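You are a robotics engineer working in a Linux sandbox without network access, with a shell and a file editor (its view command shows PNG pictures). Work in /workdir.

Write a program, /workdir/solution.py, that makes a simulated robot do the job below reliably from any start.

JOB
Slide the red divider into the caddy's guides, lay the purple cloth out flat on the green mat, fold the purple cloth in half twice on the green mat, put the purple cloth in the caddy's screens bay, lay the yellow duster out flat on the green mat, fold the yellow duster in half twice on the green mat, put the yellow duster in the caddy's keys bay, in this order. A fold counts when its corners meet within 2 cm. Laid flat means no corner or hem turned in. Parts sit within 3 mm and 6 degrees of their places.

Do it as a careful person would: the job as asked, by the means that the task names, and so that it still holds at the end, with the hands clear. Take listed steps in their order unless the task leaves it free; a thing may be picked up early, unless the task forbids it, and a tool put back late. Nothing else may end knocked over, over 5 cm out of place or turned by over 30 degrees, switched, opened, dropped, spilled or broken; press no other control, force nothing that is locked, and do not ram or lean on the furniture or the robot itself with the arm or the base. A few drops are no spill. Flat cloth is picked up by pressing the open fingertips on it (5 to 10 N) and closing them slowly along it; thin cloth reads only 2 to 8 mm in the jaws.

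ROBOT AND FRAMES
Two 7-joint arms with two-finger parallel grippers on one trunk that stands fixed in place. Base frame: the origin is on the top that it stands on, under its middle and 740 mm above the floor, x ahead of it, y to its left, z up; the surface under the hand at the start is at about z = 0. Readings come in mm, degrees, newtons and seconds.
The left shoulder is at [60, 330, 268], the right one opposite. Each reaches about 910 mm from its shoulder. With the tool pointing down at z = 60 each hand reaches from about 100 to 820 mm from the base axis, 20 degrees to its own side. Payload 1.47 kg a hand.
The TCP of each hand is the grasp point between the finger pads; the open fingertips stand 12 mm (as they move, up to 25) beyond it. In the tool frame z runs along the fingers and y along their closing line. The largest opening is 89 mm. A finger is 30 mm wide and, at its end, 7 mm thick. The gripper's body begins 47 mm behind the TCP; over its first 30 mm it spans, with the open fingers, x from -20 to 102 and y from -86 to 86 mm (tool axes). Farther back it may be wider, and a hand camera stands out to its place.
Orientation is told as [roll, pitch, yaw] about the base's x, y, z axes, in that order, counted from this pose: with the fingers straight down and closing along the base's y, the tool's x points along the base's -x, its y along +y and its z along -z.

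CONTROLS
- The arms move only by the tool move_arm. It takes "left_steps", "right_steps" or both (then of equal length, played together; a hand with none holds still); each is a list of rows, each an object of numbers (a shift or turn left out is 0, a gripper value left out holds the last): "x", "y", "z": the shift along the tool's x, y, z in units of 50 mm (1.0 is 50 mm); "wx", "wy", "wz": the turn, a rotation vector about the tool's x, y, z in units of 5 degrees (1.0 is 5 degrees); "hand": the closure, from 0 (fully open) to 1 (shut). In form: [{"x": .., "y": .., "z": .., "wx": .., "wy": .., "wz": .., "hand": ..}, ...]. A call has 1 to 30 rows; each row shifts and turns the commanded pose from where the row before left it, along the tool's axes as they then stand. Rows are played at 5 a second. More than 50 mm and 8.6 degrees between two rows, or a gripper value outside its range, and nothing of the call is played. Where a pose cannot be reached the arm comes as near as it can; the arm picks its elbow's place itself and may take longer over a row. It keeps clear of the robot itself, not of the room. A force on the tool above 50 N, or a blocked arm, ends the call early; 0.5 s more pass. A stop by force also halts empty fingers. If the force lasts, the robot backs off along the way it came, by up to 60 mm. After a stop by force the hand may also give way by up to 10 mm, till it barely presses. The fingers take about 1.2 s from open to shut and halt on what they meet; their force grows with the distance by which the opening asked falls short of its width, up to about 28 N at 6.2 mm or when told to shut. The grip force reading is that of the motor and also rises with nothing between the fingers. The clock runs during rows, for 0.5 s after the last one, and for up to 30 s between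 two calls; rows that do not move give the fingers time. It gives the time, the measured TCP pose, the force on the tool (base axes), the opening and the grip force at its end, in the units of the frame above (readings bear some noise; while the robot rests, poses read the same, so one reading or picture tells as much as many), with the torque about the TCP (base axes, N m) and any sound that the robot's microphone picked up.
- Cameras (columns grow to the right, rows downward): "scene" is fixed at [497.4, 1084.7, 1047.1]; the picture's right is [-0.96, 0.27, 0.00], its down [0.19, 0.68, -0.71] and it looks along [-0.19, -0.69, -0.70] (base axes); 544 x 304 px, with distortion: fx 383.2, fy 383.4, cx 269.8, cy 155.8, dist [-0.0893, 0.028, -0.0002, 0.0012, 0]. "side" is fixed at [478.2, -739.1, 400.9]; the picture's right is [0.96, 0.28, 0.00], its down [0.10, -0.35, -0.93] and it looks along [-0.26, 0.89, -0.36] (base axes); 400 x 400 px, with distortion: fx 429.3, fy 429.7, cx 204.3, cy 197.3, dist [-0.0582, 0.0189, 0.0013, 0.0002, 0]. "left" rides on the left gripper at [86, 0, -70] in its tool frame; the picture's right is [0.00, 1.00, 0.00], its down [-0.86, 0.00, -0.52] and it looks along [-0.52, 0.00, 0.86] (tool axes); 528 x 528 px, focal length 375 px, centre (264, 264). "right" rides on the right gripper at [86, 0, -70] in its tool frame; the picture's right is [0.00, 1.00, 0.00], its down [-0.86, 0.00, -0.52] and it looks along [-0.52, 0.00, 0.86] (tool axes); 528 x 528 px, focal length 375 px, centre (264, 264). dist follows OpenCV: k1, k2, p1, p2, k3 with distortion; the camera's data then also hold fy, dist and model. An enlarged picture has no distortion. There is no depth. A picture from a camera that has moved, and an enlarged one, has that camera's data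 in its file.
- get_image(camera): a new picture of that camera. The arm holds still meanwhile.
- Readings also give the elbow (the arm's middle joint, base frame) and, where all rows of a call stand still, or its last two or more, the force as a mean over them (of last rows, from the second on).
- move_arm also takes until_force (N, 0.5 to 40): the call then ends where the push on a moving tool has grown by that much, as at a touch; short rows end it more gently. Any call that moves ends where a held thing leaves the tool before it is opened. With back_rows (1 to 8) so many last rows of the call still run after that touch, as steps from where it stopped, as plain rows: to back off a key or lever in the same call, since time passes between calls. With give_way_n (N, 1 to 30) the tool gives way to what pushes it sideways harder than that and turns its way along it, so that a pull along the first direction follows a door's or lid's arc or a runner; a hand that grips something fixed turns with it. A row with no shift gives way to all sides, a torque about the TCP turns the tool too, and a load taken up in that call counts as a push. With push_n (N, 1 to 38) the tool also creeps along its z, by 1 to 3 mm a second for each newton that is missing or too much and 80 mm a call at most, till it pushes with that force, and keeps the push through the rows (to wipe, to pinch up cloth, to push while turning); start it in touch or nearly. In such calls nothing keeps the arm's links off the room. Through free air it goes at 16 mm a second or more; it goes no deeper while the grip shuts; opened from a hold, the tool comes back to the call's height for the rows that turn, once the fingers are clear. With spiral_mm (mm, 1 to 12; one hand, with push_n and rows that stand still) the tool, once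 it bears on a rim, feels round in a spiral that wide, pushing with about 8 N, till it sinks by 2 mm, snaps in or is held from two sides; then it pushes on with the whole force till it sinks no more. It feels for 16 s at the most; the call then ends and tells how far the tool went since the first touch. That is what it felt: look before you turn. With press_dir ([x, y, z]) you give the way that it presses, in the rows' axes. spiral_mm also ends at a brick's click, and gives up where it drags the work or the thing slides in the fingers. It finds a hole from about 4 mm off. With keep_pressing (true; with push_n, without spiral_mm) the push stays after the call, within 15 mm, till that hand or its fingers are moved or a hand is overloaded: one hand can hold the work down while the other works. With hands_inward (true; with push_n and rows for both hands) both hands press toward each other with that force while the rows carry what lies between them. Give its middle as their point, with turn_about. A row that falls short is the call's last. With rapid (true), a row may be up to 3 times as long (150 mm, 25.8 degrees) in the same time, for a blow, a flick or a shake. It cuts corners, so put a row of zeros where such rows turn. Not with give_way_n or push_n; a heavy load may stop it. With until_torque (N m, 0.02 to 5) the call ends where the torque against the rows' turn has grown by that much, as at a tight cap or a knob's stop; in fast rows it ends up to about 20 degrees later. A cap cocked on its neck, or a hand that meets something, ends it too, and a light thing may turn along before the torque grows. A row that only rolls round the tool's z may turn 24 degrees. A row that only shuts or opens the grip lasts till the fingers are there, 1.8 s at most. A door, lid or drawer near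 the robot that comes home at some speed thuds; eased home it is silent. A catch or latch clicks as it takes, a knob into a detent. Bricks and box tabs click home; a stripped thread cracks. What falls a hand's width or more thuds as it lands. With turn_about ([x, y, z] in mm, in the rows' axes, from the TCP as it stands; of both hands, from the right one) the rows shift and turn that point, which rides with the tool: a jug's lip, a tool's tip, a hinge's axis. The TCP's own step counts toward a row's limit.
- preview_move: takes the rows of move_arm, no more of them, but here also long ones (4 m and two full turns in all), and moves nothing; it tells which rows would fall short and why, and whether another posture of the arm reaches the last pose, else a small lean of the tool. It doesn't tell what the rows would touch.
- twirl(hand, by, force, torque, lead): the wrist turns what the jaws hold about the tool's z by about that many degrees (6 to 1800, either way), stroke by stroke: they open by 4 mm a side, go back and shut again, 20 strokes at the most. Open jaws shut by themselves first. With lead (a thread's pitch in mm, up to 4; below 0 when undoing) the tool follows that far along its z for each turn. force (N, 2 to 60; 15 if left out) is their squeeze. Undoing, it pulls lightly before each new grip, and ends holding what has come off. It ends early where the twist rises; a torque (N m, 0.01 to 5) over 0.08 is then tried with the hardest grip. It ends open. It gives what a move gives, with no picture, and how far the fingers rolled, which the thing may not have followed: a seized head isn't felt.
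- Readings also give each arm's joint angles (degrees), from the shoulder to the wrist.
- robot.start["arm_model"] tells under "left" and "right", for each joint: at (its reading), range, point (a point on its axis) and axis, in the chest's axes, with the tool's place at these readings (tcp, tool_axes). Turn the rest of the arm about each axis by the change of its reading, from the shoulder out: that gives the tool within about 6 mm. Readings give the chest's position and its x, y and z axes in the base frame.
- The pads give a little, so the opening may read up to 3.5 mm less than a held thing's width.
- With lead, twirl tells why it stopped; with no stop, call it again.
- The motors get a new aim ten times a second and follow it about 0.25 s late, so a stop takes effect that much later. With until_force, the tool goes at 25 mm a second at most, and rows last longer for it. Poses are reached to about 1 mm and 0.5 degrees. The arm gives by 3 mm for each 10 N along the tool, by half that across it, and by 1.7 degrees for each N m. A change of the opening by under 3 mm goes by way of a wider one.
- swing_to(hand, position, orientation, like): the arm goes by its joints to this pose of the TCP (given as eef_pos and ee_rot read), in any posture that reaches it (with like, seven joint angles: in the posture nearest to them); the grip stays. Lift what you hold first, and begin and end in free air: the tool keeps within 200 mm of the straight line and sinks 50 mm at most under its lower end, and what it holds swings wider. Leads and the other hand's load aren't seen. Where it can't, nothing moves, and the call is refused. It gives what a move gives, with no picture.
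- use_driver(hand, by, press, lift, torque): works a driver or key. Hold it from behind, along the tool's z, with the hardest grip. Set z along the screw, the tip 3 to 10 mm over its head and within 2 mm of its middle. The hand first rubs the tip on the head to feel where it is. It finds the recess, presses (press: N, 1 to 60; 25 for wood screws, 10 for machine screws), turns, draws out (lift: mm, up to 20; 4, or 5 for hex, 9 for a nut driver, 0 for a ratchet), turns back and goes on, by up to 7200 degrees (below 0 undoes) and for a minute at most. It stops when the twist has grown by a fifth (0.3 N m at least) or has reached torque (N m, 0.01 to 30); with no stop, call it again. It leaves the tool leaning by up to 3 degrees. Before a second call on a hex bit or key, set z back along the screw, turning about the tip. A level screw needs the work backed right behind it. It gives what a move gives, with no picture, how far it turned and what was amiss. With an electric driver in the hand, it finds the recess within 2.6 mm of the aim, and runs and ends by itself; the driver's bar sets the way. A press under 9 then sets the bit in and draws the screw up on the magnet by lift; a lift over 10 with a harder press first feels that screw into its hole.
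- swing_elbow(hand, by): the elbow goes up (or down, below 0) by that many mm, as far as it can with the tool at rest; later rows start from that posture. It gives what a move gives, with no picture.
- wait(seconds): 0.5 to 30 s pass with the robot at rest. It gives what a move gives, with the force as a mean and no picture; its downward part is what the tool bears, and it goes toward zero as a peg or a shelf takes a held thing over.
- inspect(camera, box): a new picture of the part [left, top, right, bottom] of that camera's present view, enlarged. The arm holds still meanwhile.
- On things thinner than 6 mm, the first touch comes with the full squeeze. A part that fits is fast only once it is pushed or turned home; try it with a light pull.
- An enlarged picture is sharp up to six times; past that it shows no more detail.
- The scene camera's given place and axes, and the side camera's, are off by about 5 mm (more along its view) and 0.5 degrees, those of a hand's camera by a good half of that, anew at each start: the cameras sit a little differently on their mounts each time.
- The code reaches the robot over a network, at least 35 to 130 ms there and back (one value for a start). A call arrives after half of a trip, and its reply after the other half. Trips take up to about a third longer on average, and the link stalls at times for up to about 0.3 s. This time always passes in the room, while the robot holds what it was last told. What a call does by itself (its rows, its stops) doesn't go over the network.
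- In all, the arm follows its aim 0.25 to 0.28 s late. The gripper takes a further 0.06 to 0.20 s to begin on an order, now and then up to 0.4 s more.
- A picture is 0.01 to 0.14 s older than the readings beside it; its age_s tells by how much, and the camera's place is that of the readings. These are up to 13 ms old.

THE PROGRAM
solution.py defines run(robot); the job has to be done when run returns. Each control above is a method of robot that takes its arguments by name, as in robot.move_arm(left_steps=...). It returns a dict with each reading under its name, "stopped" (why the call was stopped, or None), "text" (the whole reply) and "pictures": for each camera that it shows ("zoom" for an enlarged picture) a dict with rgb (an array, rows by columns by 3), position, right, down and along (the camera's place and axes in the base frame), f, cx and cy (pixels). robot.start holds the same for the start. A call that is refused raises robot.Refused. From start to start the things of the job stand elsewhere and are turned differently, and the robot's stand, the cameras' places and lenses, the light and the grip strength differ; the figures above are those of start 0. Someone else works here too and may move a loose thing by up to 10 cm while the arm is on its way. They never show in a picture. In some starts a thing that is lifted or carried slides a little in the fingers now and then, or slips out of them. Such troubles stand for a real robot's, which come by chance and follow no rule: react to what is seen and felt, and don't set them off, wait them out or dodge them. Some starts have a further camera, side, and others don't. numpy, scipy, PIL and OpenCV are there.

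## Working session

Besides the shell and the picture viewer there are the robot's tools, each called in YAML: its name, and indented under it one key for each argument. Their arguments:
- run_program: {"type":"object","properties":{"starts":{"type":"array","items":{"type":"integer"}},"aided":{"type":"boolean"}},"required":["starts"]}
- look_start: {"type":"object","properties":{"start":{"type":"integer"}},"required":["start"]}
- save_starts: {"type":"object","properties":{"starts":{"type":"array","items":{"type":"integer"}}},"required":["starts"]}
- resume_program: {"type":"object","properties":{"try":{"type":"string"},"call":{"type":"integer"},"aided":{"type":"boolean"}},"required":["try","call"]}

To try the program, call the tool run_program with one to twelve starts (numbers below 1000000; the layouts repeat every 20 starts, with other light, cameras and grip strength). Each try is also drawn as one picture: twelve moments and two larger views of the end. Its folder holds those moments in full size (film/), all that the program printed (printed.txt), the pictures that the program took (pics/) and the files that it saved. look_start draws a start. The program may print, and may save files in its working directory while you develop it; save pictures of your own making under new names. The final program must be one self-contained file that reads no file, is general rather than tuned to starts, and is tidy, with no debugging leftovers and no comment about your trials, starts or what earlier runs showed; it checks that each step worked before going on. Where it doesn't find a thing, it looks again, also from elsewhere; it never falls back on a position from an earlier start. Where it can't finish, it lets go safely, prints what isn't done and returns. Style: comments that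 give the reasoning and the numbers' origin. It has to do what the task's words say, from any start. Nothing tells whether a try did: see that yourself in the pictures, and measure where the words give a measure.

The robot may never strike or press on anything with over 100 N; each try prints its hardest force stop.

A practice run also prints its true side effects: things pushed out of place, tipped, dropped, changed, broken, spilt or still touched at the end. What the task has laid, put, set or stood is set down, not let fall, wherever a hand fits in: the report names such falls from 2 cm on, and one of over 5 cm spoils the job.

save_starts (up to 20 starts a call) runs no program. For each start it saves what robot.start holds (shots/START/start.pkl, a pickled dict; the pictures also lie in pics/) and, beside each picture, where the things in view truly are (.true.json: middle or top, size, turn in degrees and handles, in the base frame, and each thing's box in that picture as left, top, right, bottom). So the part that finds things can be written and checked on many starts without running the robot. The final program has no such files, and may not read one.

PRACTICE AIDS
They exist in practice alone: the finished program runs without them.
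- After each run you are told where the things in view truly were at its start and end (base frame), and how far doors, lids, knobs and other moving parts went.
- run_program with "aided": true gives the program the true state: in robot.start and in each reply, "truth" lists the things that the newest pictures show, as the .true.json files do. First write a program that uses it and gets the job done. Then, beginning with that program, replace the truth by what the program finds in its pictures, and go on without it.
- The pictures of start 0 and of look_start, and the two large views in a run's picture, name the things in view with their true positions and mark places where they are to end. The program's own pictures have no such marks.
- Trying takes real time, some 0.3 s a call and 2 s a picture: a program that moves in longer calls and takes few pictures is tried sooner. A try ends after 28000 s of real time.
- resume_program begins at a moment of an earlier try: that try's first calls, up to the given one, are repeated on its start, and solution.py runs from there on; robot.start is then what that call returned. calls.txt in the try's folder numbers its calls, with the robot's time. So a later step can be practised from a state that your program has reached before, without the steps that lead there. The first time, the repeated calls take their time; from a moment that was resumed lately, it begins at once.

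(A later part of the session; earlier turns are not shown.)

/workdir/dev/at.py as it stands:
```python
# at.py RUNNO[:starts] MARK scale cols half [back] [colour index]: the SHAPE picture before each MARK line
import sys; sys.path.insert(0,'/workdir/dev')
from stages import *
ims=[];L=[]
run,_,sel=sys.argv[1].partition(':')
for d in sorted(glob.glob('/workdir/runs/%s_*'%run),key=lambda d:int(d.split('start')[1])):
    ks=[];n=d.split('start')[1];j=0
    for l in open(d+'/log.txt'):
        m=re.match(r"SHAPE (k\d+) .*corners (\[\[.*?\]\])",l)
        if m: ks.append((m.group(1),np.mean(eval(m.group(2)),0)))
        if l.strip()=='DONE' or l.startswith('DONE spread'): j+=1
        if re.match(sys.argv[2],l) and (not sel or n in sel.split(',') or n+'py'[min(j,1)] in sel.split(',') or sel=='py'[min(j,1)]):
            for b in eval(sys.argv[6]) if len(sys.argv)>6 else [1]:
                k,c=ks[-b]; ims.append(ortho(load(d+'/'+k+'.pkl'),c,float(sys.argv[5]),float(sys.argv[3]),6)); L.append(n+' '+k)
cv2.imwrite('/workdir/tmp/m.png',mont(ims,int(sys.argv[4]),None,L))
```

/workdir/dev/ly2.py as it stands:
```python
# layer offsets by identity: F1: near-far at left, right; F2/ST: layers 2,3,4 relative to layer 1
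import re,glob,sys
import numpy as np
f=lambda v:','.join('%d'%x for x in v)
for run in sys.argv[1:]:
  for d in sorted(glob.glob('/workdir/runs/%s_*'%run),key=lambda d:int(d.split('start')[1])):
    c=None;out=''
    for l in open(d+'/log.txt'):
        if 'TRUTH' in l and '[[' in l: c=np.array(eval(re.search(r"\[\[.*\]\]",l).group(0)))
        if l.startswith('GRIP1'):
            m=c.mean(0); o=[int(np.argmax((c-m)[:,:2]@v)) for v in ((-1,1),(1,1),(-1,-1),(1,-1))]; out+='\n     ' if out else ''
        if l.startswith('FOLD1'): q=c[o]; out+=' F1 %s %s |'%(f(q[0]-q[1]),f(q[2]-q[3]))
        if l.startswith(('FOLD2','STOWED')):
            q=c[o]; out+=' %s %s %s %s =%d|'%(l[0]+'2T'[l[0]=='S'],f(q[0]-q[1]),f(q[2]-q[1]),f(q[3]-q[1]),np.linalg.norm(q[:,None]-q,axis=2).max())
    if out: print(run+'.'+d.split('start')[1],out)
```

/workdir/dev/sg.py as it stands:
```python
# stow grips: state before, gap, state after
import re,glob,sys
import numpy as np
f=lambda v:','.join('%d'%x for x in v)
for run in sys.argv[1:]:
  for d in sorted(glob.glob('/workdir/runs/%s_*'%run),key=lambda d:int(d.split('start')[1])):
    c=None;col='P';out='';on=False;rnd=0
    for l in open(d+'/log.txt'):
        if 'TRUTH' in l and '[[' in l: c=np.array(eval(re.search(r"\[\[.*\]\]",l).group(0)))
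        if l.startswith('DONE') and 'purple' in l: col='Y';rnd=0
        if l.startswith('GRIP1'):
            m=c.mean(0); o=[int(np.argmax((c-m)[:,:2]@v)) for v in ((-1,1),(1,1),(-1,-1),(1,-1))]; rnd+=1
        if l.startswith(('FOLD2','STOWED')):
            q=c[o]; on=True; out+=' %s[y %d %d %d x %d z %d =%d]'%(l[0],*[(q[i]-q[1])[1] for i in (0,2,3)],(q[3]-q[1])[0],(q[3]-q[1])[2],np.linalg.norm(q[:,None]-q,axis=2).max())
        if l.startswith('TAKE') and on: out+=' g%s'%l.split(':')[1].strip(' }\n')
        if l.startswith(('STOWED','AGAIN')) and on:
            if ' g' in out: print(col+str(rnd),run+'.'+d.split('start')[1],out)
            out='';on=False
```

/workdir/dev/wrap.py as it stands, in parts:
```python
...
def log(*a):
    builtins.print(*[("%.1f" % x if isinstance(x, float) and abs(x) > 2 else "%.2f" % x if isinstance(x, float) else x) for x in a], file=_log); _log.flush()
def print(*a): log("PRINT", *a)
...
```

```bash
cd /workdir && python3 dev/sum.py 074; python3 dev/sg.py 074; python3 dev/ly2.py 074 | sed 's/F2.*F2/F2/'; for s in 0 1 2 3 4 5 6 7 8 9 10 11; do f=runs/074_start$s/log.txt; echo -n "$s "; grep -E "TRUTH|GRIP0" $f | grep -B1 -A1 GRIP0 | grep TRUTH | sed 's/.*k[0-9]* \[/[/' | tr '\n' ' '; grep LEDGE $f | tail -2 | tr '\n' ' '; echo; done; grep -B3 -A2 "passed its limit" runs/074_start1/log.txt | cut -c1-200
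```

```text
0 yellow 12 2 24 0 D S329 part S202 S217 tug i i FLAT pressed S210 F1:12 over 3.0 2.00 miss2,3 lack14 i i i F2:14 m12 F2:13 pressed m12 F2:27 m40 (27) ST:51 m20 out-3 ST:54 slid m20 shake | T789
1 yellow 30 2 24 1 D S316 part S201 S222 tug i i FLAT pressed S213 F1:18 over 4.0 3.0 miss6,3 lack15 i i i F2:19 m17 !#147 F2:18 pressed m15 F2:26 (26) ST:47 m13 out-5 ST:48 slid m12 shake | T933
2 yellow 12 6 27 0 D S332 part S203 S218 tug i i FLAT pressed S215 F1:9 over 1.00 3.0 miss3,4 lack14 i i i F2:14 m15 F2:13 pressed m13 F2:29 m39 F2:33 m14 (33) ST:19 m12 out-4 ST:19 slid m11 shake | T850
3 yellow 30 6 27 1 D !#36 S321 part S205 S212 tug i i FLAT pressed S208 F1:10 over 4.0 4.0 miss3,3 lack16 i i i F2:13 m10 !#147 F2:11 pressed m9 F2:24 (24) ST:8 m8 out-16 ST:9 slid m8 shake | T856
4 yellow 12 2 24 0 D S322 part S201 S217 tug i FLAT pressed S212 F1:14 over 4.0 3.0 miss2,3 lack17 i i i F2:11 m13 F2:11 pressed m11 (11) ST:16 m7 out-10 ST:16 slid m7 shake | T750
5 yellow 30 2 24 1 D S330 part S202 S218 tug i FLAT pressed S212 F1:15 over 5.0 4.0 miss3,4 i F1:26 over 6.0 0.00 miss4,3 lack14 i i i F2:21 m15 !#143 F2:20 pressed m15 F2:41 (41) ST:29 m48 out-7 ST:22 slid m47 shake | T902
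6 yellow 12 6 27 0 D S335 part S200 S217 tug i i FLAT pressed S207 F1:15 over 4.0 6.0 miss6,4 lack22 i i i F2:14 m8 F2:14 pressed m9 (14) ST:17 m8 out-14 ST:17 slid m8 shake | T795
7 yellow 30 6 27 1 D S335 part S202 S218 tug i i i tug i FLAT pressed S214 F1:19 over 2.00 4.0 miss3,2 lack15 i i i F2:12 m10 !#167 F2:12 pressed m9 F2:21 (21) ST:16 m13 out-14 ST:17 slid m13 shake | T877
8 purple 12 2 24 0 D S335 part S215 S229 tug FLAT pressed S209 F1:14 over 3.0 3.0 miss2,2 i F1:15 over 2.00 0.00 miss10,2 i F1:5 over 2.00 0.00 miss8,2 lack17 i i i F2:14 m16 F2:14 pressed m15 F2:27 m21 F2:37 m16 F2:34 m17 (34) ST:22 m21 out-9 ST:23 slid m21 shake | T904
9 purple 30 2 24 1 D !#44 S327 part S212 S217 tug i i i FLAT pressed !#111 x S209 F1:27 over 22.0 0.00 F1:23 over 0 0 miss6,2 lack18 i i i F2:24 m26 !#161 F2:25 pressed m24 F2:33 (33) ST:34 m31 out-10 ST:34 slid m31 shake | T937
10 purple 12 6 27 0 D S332 part S221 S218 tug i i tug i i S166 i i i i i FLAT pressed S210 F1:14 over 2.00 -10.0 miss7,2 lack11 i i i F2:19 m33 F2:17 pressed m11 F2:33 m28 F2:36 m56 F2:34 m55 F2:33 m55 EXC AttributeError: 'NoneType' object has no attribute 'ledge' T955
11 purple 30 6 27 1 D S332 part S215 S227 tug FLAT pressed S207 F1:1 over 1.00 0.00 miss5,3 lack17 i i i F2:8 m7 !#128 F2:10 pressed m6 F2:27 (27) ST:12 m7 out-6 ST:12 slid m6 shake | T823
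P1 074.0  F[y 8 6 -3 x -5 z 12 =14] F[y 8 6 -1 x -4 z 12 =13] g2.7 F[y 22 27 24 x 3 z 6 =27] g3.3 S[y 43 41 33 x -32 z 7 =51]
P1 074.1  F[y 13 11 0 x -5 z 14 =19] F[y 14 11 1 x -4 z 13 =18] g3.6 F[y 26 26 23 x -6 z 10 =26] g3.3 S[y 25 20 14 x -44 z 11 =47]
P1 074.2  F[y 8 8 -1 x 2 z 11 =14] F[y 8 9 -1 x 3 z 11 =13] g7.8 F[y 25 28 25 x 9 z 9 =29] g2.3 F[y 27 32 30 x 9 z 8 =33] g3.0 S[y 19 16 12 x -8 z 9 =19]
P1 074.3  F[y 7 6 -3 x -4 z 9 =13] F[y 7 6 -1 x -2 z 8 =11] g2.8 F[y 14 24 21 x 5 z 1 =24] g4.1 S[y 3 2 -1 x 1 z 8 =8]
P1 074.4  F[y 7 6 0 x -5 z 10 =11] F[y 8 6 1 x -4 z 11 =11] g4.6 S[y 5 6 -2 x 4 z 16 =16]
P1 074.5  F[y 2 13 -2 x 1 z 15 =21] F[y 3 14 -2 x 4 z 14 =20] g2.7 F[y 20 37 26 x 12 z 10 =41] g3.4 S[y 5 23 -4 x 2 z 16 =29]
P1 074.6  F[y 11 11 8 x 1 z 12 =14] F[y 11 11 8 x 1 z 12 =14] g5.6 S[y 6 5 -3 x 5 z 17 =17]
P1 074.7  F[y 7 4 0 x 0 z 12 =12] F[y 7 5 2 x 1 z 12 =12] g3.5 F[y 13 20 18 x 6 z 9 =21] g3.8 S[y 6 7 1 x 7 z 15 =16]
P1 074.8  F[y 2 12 1 x -6 z 8 =14] F[y 2 12 2 x -5 z 8 =14] g9.7 F[y 11 27 26 x 1 z 5 =27] g9.6 F[y 21 37 35 x 6 z 6 =37] g9.5 F[y 21 34 32 x 6 z 6 =34] g2.8 S[y 17 21 17 x -4 z 8 =22]
P1 074.9  F[y 8 9 5 x 4 z 9 =24] F[y 9 12 7 x 8 z 9 =25] g3.9 F[y 20 29 24 x 13 z 6 =33] g3.4 S[y 23 32 27 x 14 z 11 =34]
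P1 074.11  F[y 2 1 -1 x 1 z 8 =8] F[y 2 3 2 x 4 z 9 =10] g2.8 F[y 9 25 25 x 11 z 6 =27] g4.9 S[y 10 8 7 x 1 z 10 =12]
074.0  F1 0,5,11 0,0,7 | F2 5,22,0 3,27,1 3,24,6 =27| ST -21,43,1 -31,41,5 -32,33,7 =51| ST -25,43,0 -35,41,6 -36,32,10 =54|
074.1  F1 2,8,16 6,11,9 | F2 2,26,0 -4,26,0 -6,23,10 =26| ST -40,25,2 -43,20,0 -44,14,11 =47| ST -41,24,2 -44,19,0 -45,12,12 =48|
074.2  F1 1,4,8 -2,0,1 | F2 6,27,0 8,32,3 9,30,8 =33| ST -6,19,0 -8,16,4 -8,12,9 =19| ST -6,19,0 -8,16,4 -8,13,9 =19|
074.3  F1 0,0,10 3,1,9 | F2 4,14,-3 5,24,-1 5,21,1 =24| ST -2,3,2 0,2,6 1,-1,8 =8| ST -2,3,2 0,2,6 1,-1,9 =9|
074.4  F1 1,6,13 2,1,10 | F2 2,8,4 -3,6,4 -4,1,11 =11| ST -1,5,5 2,6,7 4,-2,16 =16| ST 0,6,5 3,7,7 5,-1,16 =16|
074.5  F1 1,3,15 2,2,4 | F1 -1,-3,15 4,-25,8 | F2 5,20,1 18,37,0 12,26,10 =41| ST -7,5,2 5,23,4 2,-4,16 =29| ST -6,5,3 5,22,4 2,2,14 =22|
074.6  F1 1,7,14 1,3,1 | F2 3,11,2 2,11,9 1,8,12 =14| ST 0,6,3 4,5,11 5,-3,17 =17| ST 0,7,3 4,6,11 5,-2,17 =17|
074.7  F1 4,6,18 0,2,2 | F2 3,13,0 6,20,5 6,18,9 =21| ST -2,6,2 6,7,9 7,1,15 =16| ST -1,6,2 7,8,8 8,2,15 =17|
074.8  F1 -2,2,0 -14,1,1 | F1 -3,0,0 -2,-12,9 | F1 -3,0,0 -5,0,2 | F2 4,21,0 4,34,6 6,32,6 =34| ST 0,17,0 -2,21,7 -4,17,8 =22| ST 0,17,0 -2,22,7 -4,17,9 =23|
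074.9  F1 -26,-10,-1 -21,-4,-4 | F1 -2,3,0 -23,4,-3 | F2 -2,20,0 -13,29,11 13,24,6 =33| ST 1,23,0 -5,32,13 14,27,11 =34| ST 0,23,0 -5,32,13 14,27,11 =34|
074.10  F1 3,-3,1 5,-1,14 | F2 8,11,0 24,19,0 29,14,8 =33|
074.11  F1 -1,1,0 0,1,1 | F2 2,9,0 11,25,4 11,25,6 =27| ST 1,10,0 0,8,9 1,7,10 =12| ST 2,11,0 1,9,9 2,8,10 =12|
0 [[199, 311, 6], [453, 295, 13], [450, 56, 10], [196, 54, 7]] open 0.96 top 14.0 [[199, 311, 6], [453, 295, 13], [450, 56, 10], [196, 54, 7]] open 0.96 top 14.0 LEDGE 0.031 6.0 LEDGE 0.021 22.0 
1 [[199, 320, 9], [450, 298, 14], [443, 56, 8], [193, 72, 11]] open 0.96 top 15.0 [[199, 320, 9], [450, 299, 13], [443, 56, 8], [193, 72, 11]] open 0.96 top 13.0 LEDGE 0.024 10.0 LEDGE 0.026 23.5 
2 [[210, 314, 3], [463, 290, 14], [451, 50, 3], [198, 57, 4]] open 0.97 top 14.0 [[210, 314, 3], [464, 291, 14], [451, 50, 3], [198, 57, 4]] open 0.97 top 14.0 LEDGE 0.027 9.0 LEDGE 0.024 23.0 
3 [[201, 311, 9], [454, 294, 14], [449, 57, 10], [199, 56, 10]] open 0.96 top 15.0 [[201, 311, 9], [454, 295, 14], [449, 57, 10], [199, 56, 10]] open 0.96 top 14.0 LEDGE 0.031 8.5 LEDGE 0.026 25.0 
4 [[205, 316, 7], [458, 288, 14], [445, 50, 7], [192, 61, 10]] open 0.97 top 14.0 [[205, 316, 7], [458, 289, 13], [445, 50, 7], [192, 61, 10]] open 0.97 top 14.0 LEDGE 0.114 7.5 LEDGE 0.026 25.0 
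5 [[212, 323, 8], [466, 294, 14], [451, 56, 11], [200, 69, 5]] open 0.97 top 14.0 [[212, 323, 8], [466, 298, 14], [451, 56, 11], [200, 69, 5]] open 0.98 top 14.0 LEDGE 0.207 12.5 LEDGE 0.035 6.0 
6 [[210, 311, 9], [460, 294, 14], [451, 48, 3], [201, 55, 5]] open 0.98 top 14.0 [[210, 311, 9], [460, 295, 13], [451, 48, 3], [201, 55, 5]] open 0.98 top 13.0 LEDGE 0.084 8.5 LEDGE 0.031 26.0 
7 [[191, 334, 10], [442, 319, 14], [435, 74, 8], [187, 80, 4]] open 0.97 top 14.0 [[191, 334, 10], [442, 320, 14], [435, 74, 8], [187, 80, 4]] open 0.97 top 14.0 LEDGE 0.092 6.5 LEDGE 0.064 6.0 
8 [[184, 282, 3], [203, 25, 3], [455, 46, 3], [440, 295, 6]] open 0.99 top 10.0 [[184, 282, 3], [203, 25, 3], [455, 46, 3], [440, 296, 5]] open 0.99 top 10.0 LEDGE 0.029 6.0 LEDGE 0.023 33.0 
9 [[237, 311, 3], [203, 67, 3], [454, 49, 3], [464, 300, 3]] open 0.95 top 13.0 [[237, 311, 3], [203, 67, 3], [454, 49, 3], [464, 300, 3]] open 0.95 top 13.0 LEDGE 0.050 6.0 LEDGE 0.215 9.5 
10 [[475, 291, 6], [469, 41, 3], [221, 39, 14], [219, 289, 3]] open 0.99 top 14.0 [[474, 291, 6], [469, 41, 3], [221, 39, 14], [219, 289, 3]] open 0.99 top 14.0 LEDGE 0.016 59.5 LEDGE 0.098 9.5 
11 [[180, 280, 3], [201, 26, 3], [451, 48, 3], [432, 296, 6]] open 0.98 top 10.0 [[180, 280, 3], [201, 26, 3], [451, 48, 3], [432, 297, 6]] open 0.98 top 10.0 LEDGE 0.021 12.0 LEDGE 0.029 33.0 
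  mv#144 10 t=347.5 T=654 l [ 317.9  275.3   41.4 -179.7    0.2    0.2] e[-0.9 -1.1 -1.6] F[0.8 0.4 0.3] o3.1   
  mv#145 3 t=348.7 T=657 l [ 318.8  276.4   32.4 -179.7    0.2    0.2] e[-0.   0.   0.4] F[-1.1 -0.4 -0.4] o3.1   
  mv#146 9 t=351.1 T=663 l [ 319.8  281.4   30.3 -180.1    0.     0.3] e[ 1.  -1.  -1.7] F[-1.  -1.6  4. ] o15.5 {'push_n': 5}  
  mv#147 10 t=352.1 T=667 l [ 321.2  281.9   30.5 -180.1    0.     0.4] e[ 2.4 -0.5  0.2] F[-5.2 -1.5 18.3] o15.3 {'push_n': 30} STOP stopped in row 3 (left hand): the force on the tool passed its lim
  mv#148 2 t=353.0 T=669 l [ 318.6  282.1   97.6 -180.1   -0.2    0.4] e[-2.6  0.2 -2.4] F[0.3 0.4 0.5] o15.7   
  mv#149 8 t=355.2 T=670 l [ 309.   237.6  334.3 -180.   -19.1    0.4] e[-1.   1.7 -1.5] F[-0.4 -0.1  0.4] o88.4   
```

```bash
cd /workdir && cat dev/hg.py; python3 dev/hg.py 070 | cut -c1-200; python3 dev/hg.py 073 | cut -c1-200; grep -A12 "TAKE 26 {'right': 3.3" runs/074_start0/log.txt | cut -c1-170
```

```text
import re,glob,sys
import numpy as np
f=lambda v:','.join('%d'%x for x in v)
for run in sys.argv[1:]:
  for d in sorted(glob.glob('/workdir/runs/%s_*'%run),key=lambda d:int(d.split('start')[1])):
    opt=''
    for l in open(d+'/log.txt'):
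        if l.startswith('OPT'): opt=re.sub(r"[(),']","",l[4:].strip())
        if 'TRUTH' in l and '[[' in l: c=np.array(eval(re.search(r"\[\[.*\]\]",l).group(0)))
        if l.startswith('GRIP1'): m=c.mean(0); o=[int(np.argmax((c-m)[:,:2]@v)) for v in ((-1,1),(1,1),(-1,-1),(1,-1))]; tk=[]
        if l.startswith('TAKE') and 'left' not in l: tk=globals().get('tk',[])+[l.split()[1]+':'+l.split()[-1][:-1]]
        if l.startswith(('FOLD2','STOWED','HANG')):
            q=c[o]; s='%s %s %s =%d'%(f(q[0]-q[1]),f(q[2]-q[1]),f(q[3]-q[1]),np.linalg.norm(q[:,None]-q,axis=2).max())
            if l[0]=='F': F=s
            elif l[0]=='H': H=s
            else: print(run+'.'+d.split('start')[1],'PY'[int(c[0,0]>300)],opt[-22:],' '.join(tk),'|',F,'| H',H,'| ST',s)
070.0 Y 21 20 0.42 21:3.9 | 1,15,3 4,15,3 30,17,2 =34 | H -10,16,-14 -8,17,-14 -10,16,0 =23 | ST -7,12,2 -7,12,4 -5,1,3 =14
070.2 Y 21 20 0.33 21:5.2 | 1,7,2 -1,7,11 -4,-2,14 =15 | H -4,24,-15 -10,28,-11 -18,31,-1 =35 | ST -3,6,4 -8,1,12 -9,-10,16 =20
070.3 Y 19 22 0.50 19:2.6 | 0,4,4 0,6,9 -3,-5,15 =16 | H -19,47,5 -33,44,13 -37,55,21 =69 | ST -49,61,2 -60,58,0 -61,51,13 =83
070.4 Y 23 20 0.50 23:3.6 | 0,5,2 5,12,5 7,9,9 =14 | H -7,22,-12 -1,35,-13 0,41,-9 =41 | ST -4,14,2 2,18,2 3,17,9 =19
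070.5 Y 34 6 1 34:3.9 | 1,5,4 3,9,4 4,1,10 =10 | H 3,21,-17 7,24,-17 -6,25,-7 =30 | ST -19,31,3 -19,33,3 -22,21,14 =38
070.6 P 21 20 0.42 21:3.2 | 1,2,0 32,2,2 3,-1,1 =32 | H -6,34,-1 24,35,2 -5,42,19 =46 | ST -10,0,0 30,0,1 14,-3,4 =40
070.7 P 23 24 0.42 23:3.6 | -3,4,0 1,7,1 -3,-4,1 =11 | H 2,1,-2 22,18,-2 12,22,8 =28 | ST -1,4,0 19,5,2 16,1,3 =20
070.8 P 21 20 0.33 21:4.4 | -1,6,0 7,16,4 5,13,8 =17 | H -5,1,-3 -13,22,-4 -21,23,2 =31 | ST -4,4,1 -11,4,4 -11,3,9 =14
070.9 P 19 22 0.50 19:4.0 | -2,1,1 0,4,3 0,0,8 =8 | H 3,6,-5 -12,24,-4 -16,27,3 =31 | ST 2,8,0 -2,7,3 -2,5,8 =9
070.10 P 23 20 0.50 23:2.5 | 2,7,0 3,7,3 2,4,10 =10 | H 1,18,-7 -29,40,-4 -52,48,33 =78 | ST -48,22,0 -51,22,3 -67,-3,8 =67
070.11 Y 26 6 1 26:4.0 | 1,8,0 5,11,3 3,7,9 =12 | H 19,13,-9 15,29,-9 4,24,0 =33 | ST -17,40,0 -15,39,7 -20,20,20 =43
073.44 P  21:2.6 21:2.6 22:2.6 24:3.2 | 7,22,0 9,36,0 12,36,4 =38 | H 2,-1,-20 3,17,-36 -7,24,-24 =39 | ST -1,22,0 0,35,3 -2,28,11 =35
073.44 Y  21:3.0 | -10,16,0 -8,17,11 -10,15,10 =21 | H -11,-4,-10 -9,31,-8 -25,40,13 =51 | ST -13,16,0 -16,15,14 -20,11,12 =26
073.44 Y  21:2.3 21:2.7 22:2.8 | 10,14,-2 10,21,7 8,10,3 =24 | H 6,10,-13 7,22,-16 5,17,1 =28 | ST 7,14,0 5,18,11 4,4,6 =21
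073.45 P  21:3.2 | 3,7,0 15,-1,4 3,8,8 =15 | H -9,15,1 5,25,9 -7,38,3 =38 | ST -1,-2,1 14,-9,5 2,1,11 =17
073.45 Y  21:3.9 | 3,9,4 13,15,3 7,3,13 =20 | H 2,27,-10 8,26,-11 5,36,-2 =36 | ST -1,4,6 8,6,5 6,-3,17 =18
073.46 P  21:3.2 | 1,5,0 6,6,7 4,4,10 =11 | H -1,0,2 7,23,-2 -1,26,4 =26 | ST -3,2,0 7,4,6 5,3,10 =12
073.46 Y  21:3.1 | 1,7,7 27,13,0 8,13,7 =29 | H -14,34,-7 11,31,-17 -9,47,-12 =49 | ST -9,2,2 0,14,6 -3,10,15 =18
073.47 P  21:3.4 | 2,3,0 -4,11,2 -3,4,3 =11 | H -4,1,-2 5,18,-6 -19,39,21 =48 | ST -8,2,0 4,8,5 -10,-5,4 =19
073.47 P  21:3.0 | -1,-3,1 2,0,10 4,-1,12 =12 | H -8,-2,15 -14,36,23 -3,36,19 =44 | ST -5,-7,-1 -5,-9,13 7,-5,13 =18
073.47 Y  21:3.1 | 2,7,0 7,15,8 2,5,12 =18 | H -8,22,-16 2,35,-11 -21,47,16 =53 | ST -1,9,0 6,4,10 0,-6,16 =21
073.48 P  21:3.3 | 0,2,1 -5,2,3 -6,-2,7 =9 | H -3,13,-4 -2,16,-5 -25,20,19 =37 | ST -16,-1,0 -14,1,1 -19,-8,5 =21
073.48 Y  21:3.1 | 0,5,2 -2,4,2 -3,-1,12 =12 | H -6,19,-13 -3,19,-14 -9,33,-7 =34 | ST -4,5,1 -3,8,1 -4,-2,16 =18
073.49 P  21:2.6 21:8.3 22:3.5 | 6,17,0 8,22,6 7,20,7 =24 | H -6,2,-15 -13,31,-16 -21,37,0 =42 | ST -4,17,0 -1,19,7 -4,12,10 =20
073.49 Y  21:3.3 | 1,8,1 2,10,9 3,8,11 =13 | H -8,17,-14 -8,22,-11 -14,34,-5 =37 | ST -3,7,1 -6,7,9 -5,2,14 =15
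073.50 P  21:3.3 | 0,5,0 1,6,9 0,4,9 =10 | H -2,-1,-3 -2,28,-4 -18,26,15 =36 | ST -3,4,1 -3,2,9 -6,-3,8 =10
073.50 Y  21:3.2 | 5,15,2 6,15,3 3,7,10 =16 | H -6,22,-12 -4,22,-12 -15,30,-5 =33 | ST -6,1,4 -4,3,4 -5,0,14 =14
073.51 P  21:3.0 | 0,6,1 -4,2,1 -3,2,7 =7 | H -1,2,-5 -1,12,-5 -23,11,15 =31 | ST -4,4,0 -3,3,2 -13,-6,3 =14
073.51 P  21:3.2 | 1,2,0 8,3,5 3,-4,16 =17 | H 15,9,-9 12,48,-3 24,58,0 =62 | ST 6,7,0 9,6,4 19,6,16 =25
073.51 P  21:2.2 21:2.8 | 3,9,0 4,24,0 6,20,21 =29 | H 3,12,-8 -5,22,-11 -1,33,0 =33 | ST 3,12,0 0,20,10 6,7,20 =22
073.51 Y  21:2.5 21:2.3 22:2.6 24:3.1 | 5,25,0 8,35,4 7,30,6 =36 | H -1,25,-53 -1,27,-53 -4,35,-36 =59 | ST 4,56,2 4,53,9 2,41,12 =56
073.51 Y  21:3.3 | 2,4,9 -3,0,13 -3,-4,13 =13 | H -3,17,-3 -3,23,1 -24,31,23 =45 | ST -2,0,10 -3,-4,14 -7,-15,19 =25
073.52 P  21:3.3 | 1,2,0 7,4,2 2,3,10 =10 | H -6,-4,2 -3,9,5 -15,16,12 =25 | ST -3,1,1 0,-2,3 -5,-5,14 =15
073.52 Y  21:2.5 21:3.0 | -3,38,0 0,50,0 4,51,0 =51 | H -9,17,-34 -3,21,-44 -2,23,-40 =48 | ST -7,25,3 1,39,8 3,35,9 =39
073.52 Y  21:2.5 21:2.6 22:2.9 | 5,18,-6 2,24,-5 7,30,14 =33 | H 1,-2,-19 -1,6,-19 -3,27,-16 =31 | ST 0,24,0 1,26,1 3,20,14 =26
073.53 P  21:3.1 | 0,6,0 5,10,0 5,9,8 =13 | H 3,2,-3 0,24,-4 -22,26,17 =40 | ST -2,3,1 0,2,3 -7,-4,8 =11
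073.53 Y  21:5.2 | 4,12,6 1,11,11 4,2,18 =18 | H -1,23,-13 -2,26,-12 -4,31,3 =31 | ST -3,4,7 -2,2,13 1,-13,19 =23
073.54 P  21:3.4 | -1,3,0 3,1,5 -2,-4,9 =11 | H -17,24,12 -12,33,13 -15,35,19 =42 | ST -11,-3,0 -6,-3,5 -9,-6,12 =16
073.54 Y  21:3.6 | 1,8,2 3,6,11 1,2,10 =12 | H -11,20,1 -6,26,2 -11,26,13 =31 | ST -7,-3,7 -1,-5,16 -2,-13,18 =22
073.55 P  21:2.8 | 1,7,0 2,5,2 1,0,5 =8 | H -1,0,-2 0,14,-2 -1,19,2 =19 | ST -2,6,0 2,6,2 4,6,6 =9
073.55 Y  21:3.0 | -1,2,0 9,8,11 5,5,9 =16 | H -2,1,-3 1,22,1 -19,27,21 =39 | ST -2,1,1 0,-2,12 -11,-12,11 =19
073.55 Y  21:3.0 | 1,1,0 8,13,11 2,-2,16 =18 | H 1,19,-8 -6,36,-9 -6,40,12 =42 | ST 4,6,0 4,10,12 3,-7,15 =19
TAKE 26 {'right': 3.3}
  mv#154 9 t=354.9 T=654 r [ 356.6  270.5  194.5 -184.4    0.1    0.2] e[ 2.6  1.  -0.5] F[ 0.1  0.3 -0.3] o3.3   
  mv#155 13 t=358.1 T=664 r [ 422.7  -49.   192.8 -180.1    0.1   -0.1] e[ 2.7  1.  -2.2] F[-0.1 -0.6 -0.2] o3.3   
   TRUTH k155 [[314, 311, 3], [309, 289, 3], [312, 313, 9], [312, 316, 4]] open 0.24 top 30.0
HANG
  mv#156 24 t=363.4 T=685 r [ 400.8 -212.    40.5 -180.1   -0.    -0.2] e[-1.6 -1.   1.5] F[0.2 0.4 0.1] o3.3   
  mv#157 5 t=365.4 T=691 r [ 400.7 -213.3  113.7 -180.1   -0.    -0.2] e[-1.7 -2.3  3.7] F[ 0.2  0.  -0.7] o15.1   
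  mv#158 8 t=367.6 T=692 r [ 359.5 -164.9  339.4 -179.9  -18.9   -0. ] e[-2.   0.1  3.6] F[-0.7 -0.1  0.6] o88.4   
   TRUTH k159 [[346, -123, 6], [367, -166, 5], [335, -133, 12], [336, -125, 10]] open 0.25 top 34.0
SHAPE k159 cover 0.25 corners [[468, -101], [331, -128], [362, -249], [479, -223]] sides [140.  125.6 119.5 122.1] missing [12.7  4.7  0.3  1. ] crooked [2.2 2.1 2.7 3.7]
STOWED -3.5
NOTE m20 out-3
LEDGE 0.031 6.0
```

```bash
cd /workdir && cat > dev/bp.py <<'E'
import re,glob,sys
import numpy as np
for run in sys.argv[1:]:
  for d in sorted(glob.glob('/workdir/runs/%s_*'%run),key=lambda d:int(d.split('start')[1])):
    h=False;out=[]
    for l in open(d+'/log.txt'):
        if 'TRUTH' in l and '[[' in l: c=np.array(eval(re.search(r"\[\[.*\]\]",l).group(0)))
        if l.startswith('SHAPE') and 'corners' in l: k=np.array(eval(re.search(r"\[\[.*?\]\]",l).group(0)))
        if l.startswith('HANG'): h=True
        if l.startswith('STOWED') and h:
            h=False; b=np.array([240 if k[:,0].mean()<330 else 420,-165]); q=k-b
            q=q[[int(np.argmax(q@v)) for v in ((-1,1),(1,1),(-1,-1),(1,-1))]]
            print('PY'[int(b[0]>300)],run,d.split('start')[1],'tail',q[0],q[1],'fold',q[2],q[3],'=%d'%np.linalg.norm(c[:,None]-c,axis=2).max())
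E
python3 dev/bp.py 073 074 | sort
```

```text
P 073 44 tail [-75  62] [54 70] fold [-64 -75] [ 61 -62] =35
P 073 45 tail [-82  53] [52 64] fold [-66 -70] [ 57 -62] =17
P 073 46 tail [-69  59] [70 51] fold [-68 -64] [ 53 -76] =12
P 073 47 tail [-63  67] [66 51] fold [-66 -63] [ 58 -74] =19
P 073 47 tail [-89  48] [40 74] fold [-67 -66] [ 58 -58] =18
P 073 48 tail [-73  55] [60 63] fold [-62 -73] [ 64 -66] =21
P 073 49 tail [-80  52] [49 70] fold [-61 -68] [ 66 -59] =20
P 073 50 tail [-76  56] [59 65] fold [-65 -71] [ 60 -63] =10
P 073 51 tail [-80  52] [55 59] fold [-67 -67] [ 58 -62] =25
P 073 51 tail [-83  49] [46 71] fold [-62 -68] [ 66 -61] =22
P 073 51 tail [-84  58] [57 74] fold [-60 -70] [ 65 -54] =14
P 073 52 tail [-80  51] [52 72] fold [-60 -73] [ 64 -56] =15
P 073 53 tail [-75  59] [61 67] fold [-60 -67] [ 62 -61] =11
P 073 54 tail [-70  55] [62 60] fold [-62 -58] [ 65 -74] =16
P 073 55 tail [-65  54] [65 55] fold [-64 -63] [ 63 -68] =9
P 074 11 tail [-77  43] [50 58] fold [-64 -84] [ 62 -72] =12
P 074 8 tail [-80  50] [53 68] fold [-62 -74] [ 62 -61] =22
P 074 9 tail [-77  46] [58 66] fold [-66 -70] [ 58 -65] =34
Y 073 44 tail [-69  65] [61 66] fold [-57 -67] [ 65 -59] =21
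Y 073 44 tail [-72  64] [66 58] fold [-72 -59] [ 54 -67] =26
Y 073 45 tail [-80  52] [54 65] fold [-64 -73] [ 59 -61] =18
Y 073 46 tail [-77  64] [56 61] fold [-71 -61] [ 53 -66] =18
Y 073 47 tail [-70  58] [61 57] fold [-65 -71] [ 60 -69] =21
Y 073 48 tail [-72  61] [57 72] fold [-64 -65] [ 61 -57] =18
Y 073 49 tail [-74  61] [55 72] fold [-66 -62] [ 60 -58] =15
Y 073 50 tail [-70  62] [58 72] fold [-64 -60] [ 63 -58] =14
Y 073 51 tail [ 17 114] [153 131] fold [36 -9] [159   3] =25
Y 073 51 tail [-87  41] [42 61] fold [-58 -85] [ 59 -64] =56
Y 073 52 tail [-74  47] [54 55] fold [-70 -81] [ 58 -72] =26
Y 073 52 tail [-89  47] [46 70] fold [-66 -70] [ 62 -58] =39
Y 073 53 tail [-75  55] [52 67] fold [-66 -70] [ 60 -61] =23
Y 073 54 tail [-70  58] [62 65] fold [-60 -55] [ 66 -59] =22
Y 073 55 tail [-70  62] [57 62] fold [-66 -59] [ 60 -62] =19
Y 073 55 tail [-79  60] [59 66] fold [-65 -66] [ 60 -60] =19
Y 074 0 tail [-89  37] [48 64] fold [-58 -84] [ 59 -58] =51
Y 074 1 tail [-84  39] [44 62] fold [-61 -85] [ 63 -65] =47
Y 074 2 tail [-83  33] [47 62] fold [-53 -87] [ 67 -66] =19
Y 074 3 tail [-75  51] [55 61] fold [-66 -73] [ 62 -69] =8
Y 074 4 tail [-80  49] [49 68] fold [-62 -73] [ 62 -59] =16
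Y 074 5 tail [-73  51] [62 55] fold [-60 -79] [ 65 -74] =29
Y 074 6 tail [-77  53] [54 63] fold [-62 -75] [ 64 -64] =17
Y 074 7 tail [-77  52] [57 58] fold [-67 -72] [ 60 -70] =16
```

```bash
cd /workdir && python3 dev/at.py 074:0,2,8,10 "FOLD2|STOWED" 1.5 6 85 
```

```text
(no output)
```

View /workdir/tmp/m.png

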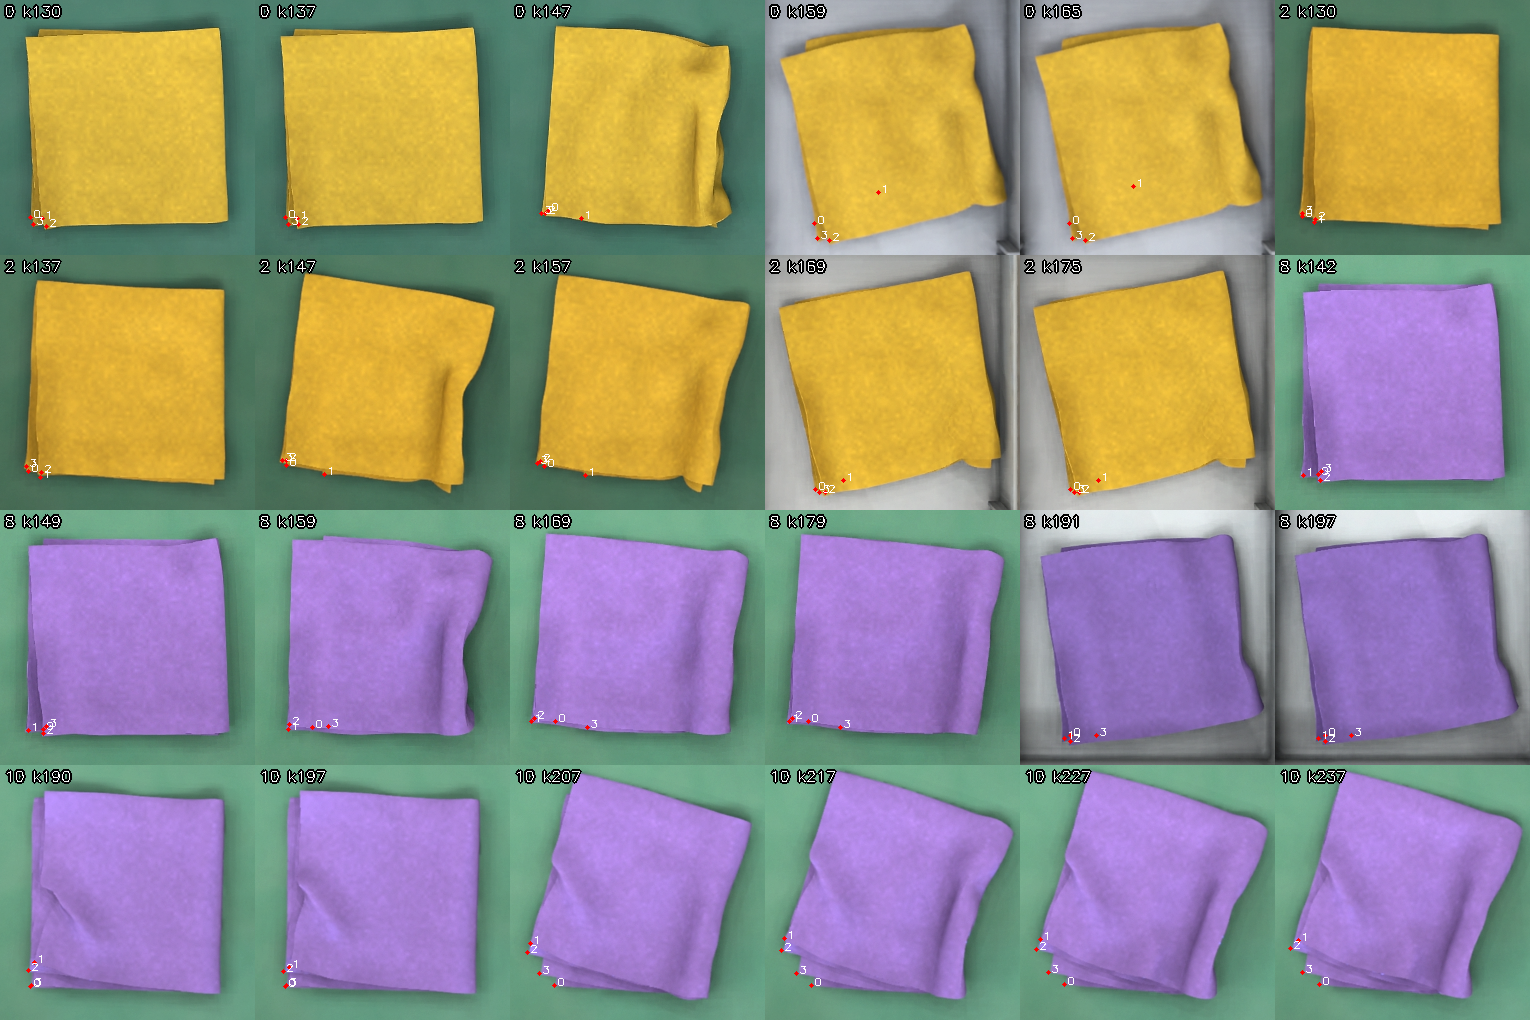

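```bash
cd /workdir && for s in 4 6 7; do grep -A8 "^LEDGE" runs/074_start$s/log.txt | tail -n 8 | cut -c1-170; done; for s in 1 3 5 7 11; do echo $s; grep -A40 "NOTE shake" runs/074_start$s/log.txt | grep -E "TAKE|STOP|blocked" | cut -c1-150; done
```

```text
  mv#152 10 t=357.0 T=662 r [ 401.  -139.5   92.2 -180.1   -0.    -0. ] e[ 3.4 -1.   2.2] F[ 1.1  0.6 -0.1] o13.5   
  mv#153 11 t=359.7 T=663 r [ 395.7 -139.6   38.  -180.1   -0.    -0. ] e[-1.9 -1.1 -1. ] F[ 0.4 -0.2  0.6] o13.5 {'until_force': 6}  
  mv#154 11 t=362.5 T=670 r [ 396.9 -132.4   32.  -180.2   -0.1   -0.1] e[-0.7 -0.9 -7. ] F[ 0.7 -1.5  4.6] o13.5 {'push_n': 4.5}  
  mv#155 2 t=363.5 T=673 r [ 398.  -132.7   97.  -180.1   -0.2   -0.1] e[ 0.4 -1.2 -3. ] F[-0.7 -0.6 -0.3] o13.5   
  mv#156 8 t=365.6 T=674 r [ 350.6 -170.7  333.5 -179.9  -19.    -0. ] e[-2.6 -2.7 -2.3] F[-0.8  0.1  0.5] o88.7   
   TRUTH k157 [[340, -108, 10], [340, -114, 5], [345, -115, 21], [343, -107, 12]] open 0.26 top 21.0
SHAPE k157 cover 0.25 corners [[470, -90], [341, -109], [359, -231], [484, -217]] sides [130.1 123.6 125.5 127.9] missing [2.7 0.3 1.4 2.5] crooked [1.  0.6 1.3 1.5]
STOWED
  mv#150 10 t=374.9 T=702 r [ 393.1 -141.    87.9 -180.2    0.     0.1] e[ 0.1 -0.7 -2.1] F[-0.3  0.   0.9] o14.6   
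  mv#151 10 t=377.5 T=704 r [ 393.2 -139.4   38.9 -180.2    0.     0.1] e[ 0.2  0.9 -0.1] F[-0.4  0.6 -0.2] o14.6 {'until_force': 6}  
  mv#152 11 t=380.4 T=712 r [ 394.4 -132.9   32.1 -180.2   -0.1    0.1] e[ 1.4  0.4 -6.9] F[-0.3 -0.6  3.4] o13.8 {'push_n': 4.5}  
  mv#153 2 t=381.4 T=714 r [ 394.5 -133.    99.6 -180.2   -0.2    0. ] e[ 1.5  0.3 -0.4] F[0.3 0.3 0.5] o14.5   
  mv#154 8 t=383.7 T=716 r [ 356.4 -170.2  334.8 -180.2  -18.8    0.2] e[ 1.   0.1 -1. ] F[-0.5 -0.2  0.7] o88.3   
   TRUTH k155 [[346, -105, 8], [346, -112, 5], [351, -114, 22], [350, -106, 16]] open 0.27 top 22.0
SHAPE k155 cover 0.26 corners [[476, -96], [344, -106], [359, -234], [485, -223]] sides [131.6 128.  127.1 127.3] missing [1.7 1.4 0.5 3.4] crooked [0.6 1.6 0.9 1.3]
STOWED
  mv#193 10 t=446.7 T=787 r [ 393.6 -143.4   90.1 -179.8   -0.3    0.5] e[ 0.1 -1.1  0.1] F[-0.8 -1.1  0.1] o14.6   
  mv#194 11 t=449.4 T=789 r [ 393.5 -143.9   39.2 -179.9   -0.3    0.5] e[ 0.  -1.6  0.2] F[ 0.3 -0.4 -0.2] o14.6 {'until_force': 6}  
  mv#195 11 t=452.2 T=795 r [ 394.6 -137.1   31.8 -179.8   -0.5    0.4] e[ 1.1 -1.8 -7.2] F[ 0.4 -0.3  4.8] o14.2 {'push_n': 4.5}  
  mv#196 2 t=453.1 T=798 r [ 393.3 -137.1   99.3 -179.8   -0.5    0.4] e[-0.2 -1.8 -0.7] F[0.  0.5 0.3] o14.3   
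  mv#197 8 t=455.3 T=799 r [ 354.6 -174.   333.9 -179.8  -19.1    0.2] e[-0.1 -1.5 -1.9] F[-0.5 -0.2  0.3] o88.6   
   TRUTH k198 [[343, -108, 7], [344, -114, 5], [352, -112, 20], [351, -106, 13]] open 0.26 top 20.0
SHAPE k198 cover 0.26 corners [[478, -101], [343, -107], [353, -231], [480, -229]] sides [134.8 124.7 127.4 128.1] missing [1.1 3.  1.  2.6] crooked [0.8 1.2 0.9 1.3]
STOWED
1
TAKE 27 {'right': 5.0}
3
TAKE 27 {'right': 2.8}
5
TAKE 27 {'right': 8.6}
TAKE 35 {'right': 5.5}
7
TAKE 27 {'right': 2.2}
11
TAKE 27 {'right': 3.3}
```

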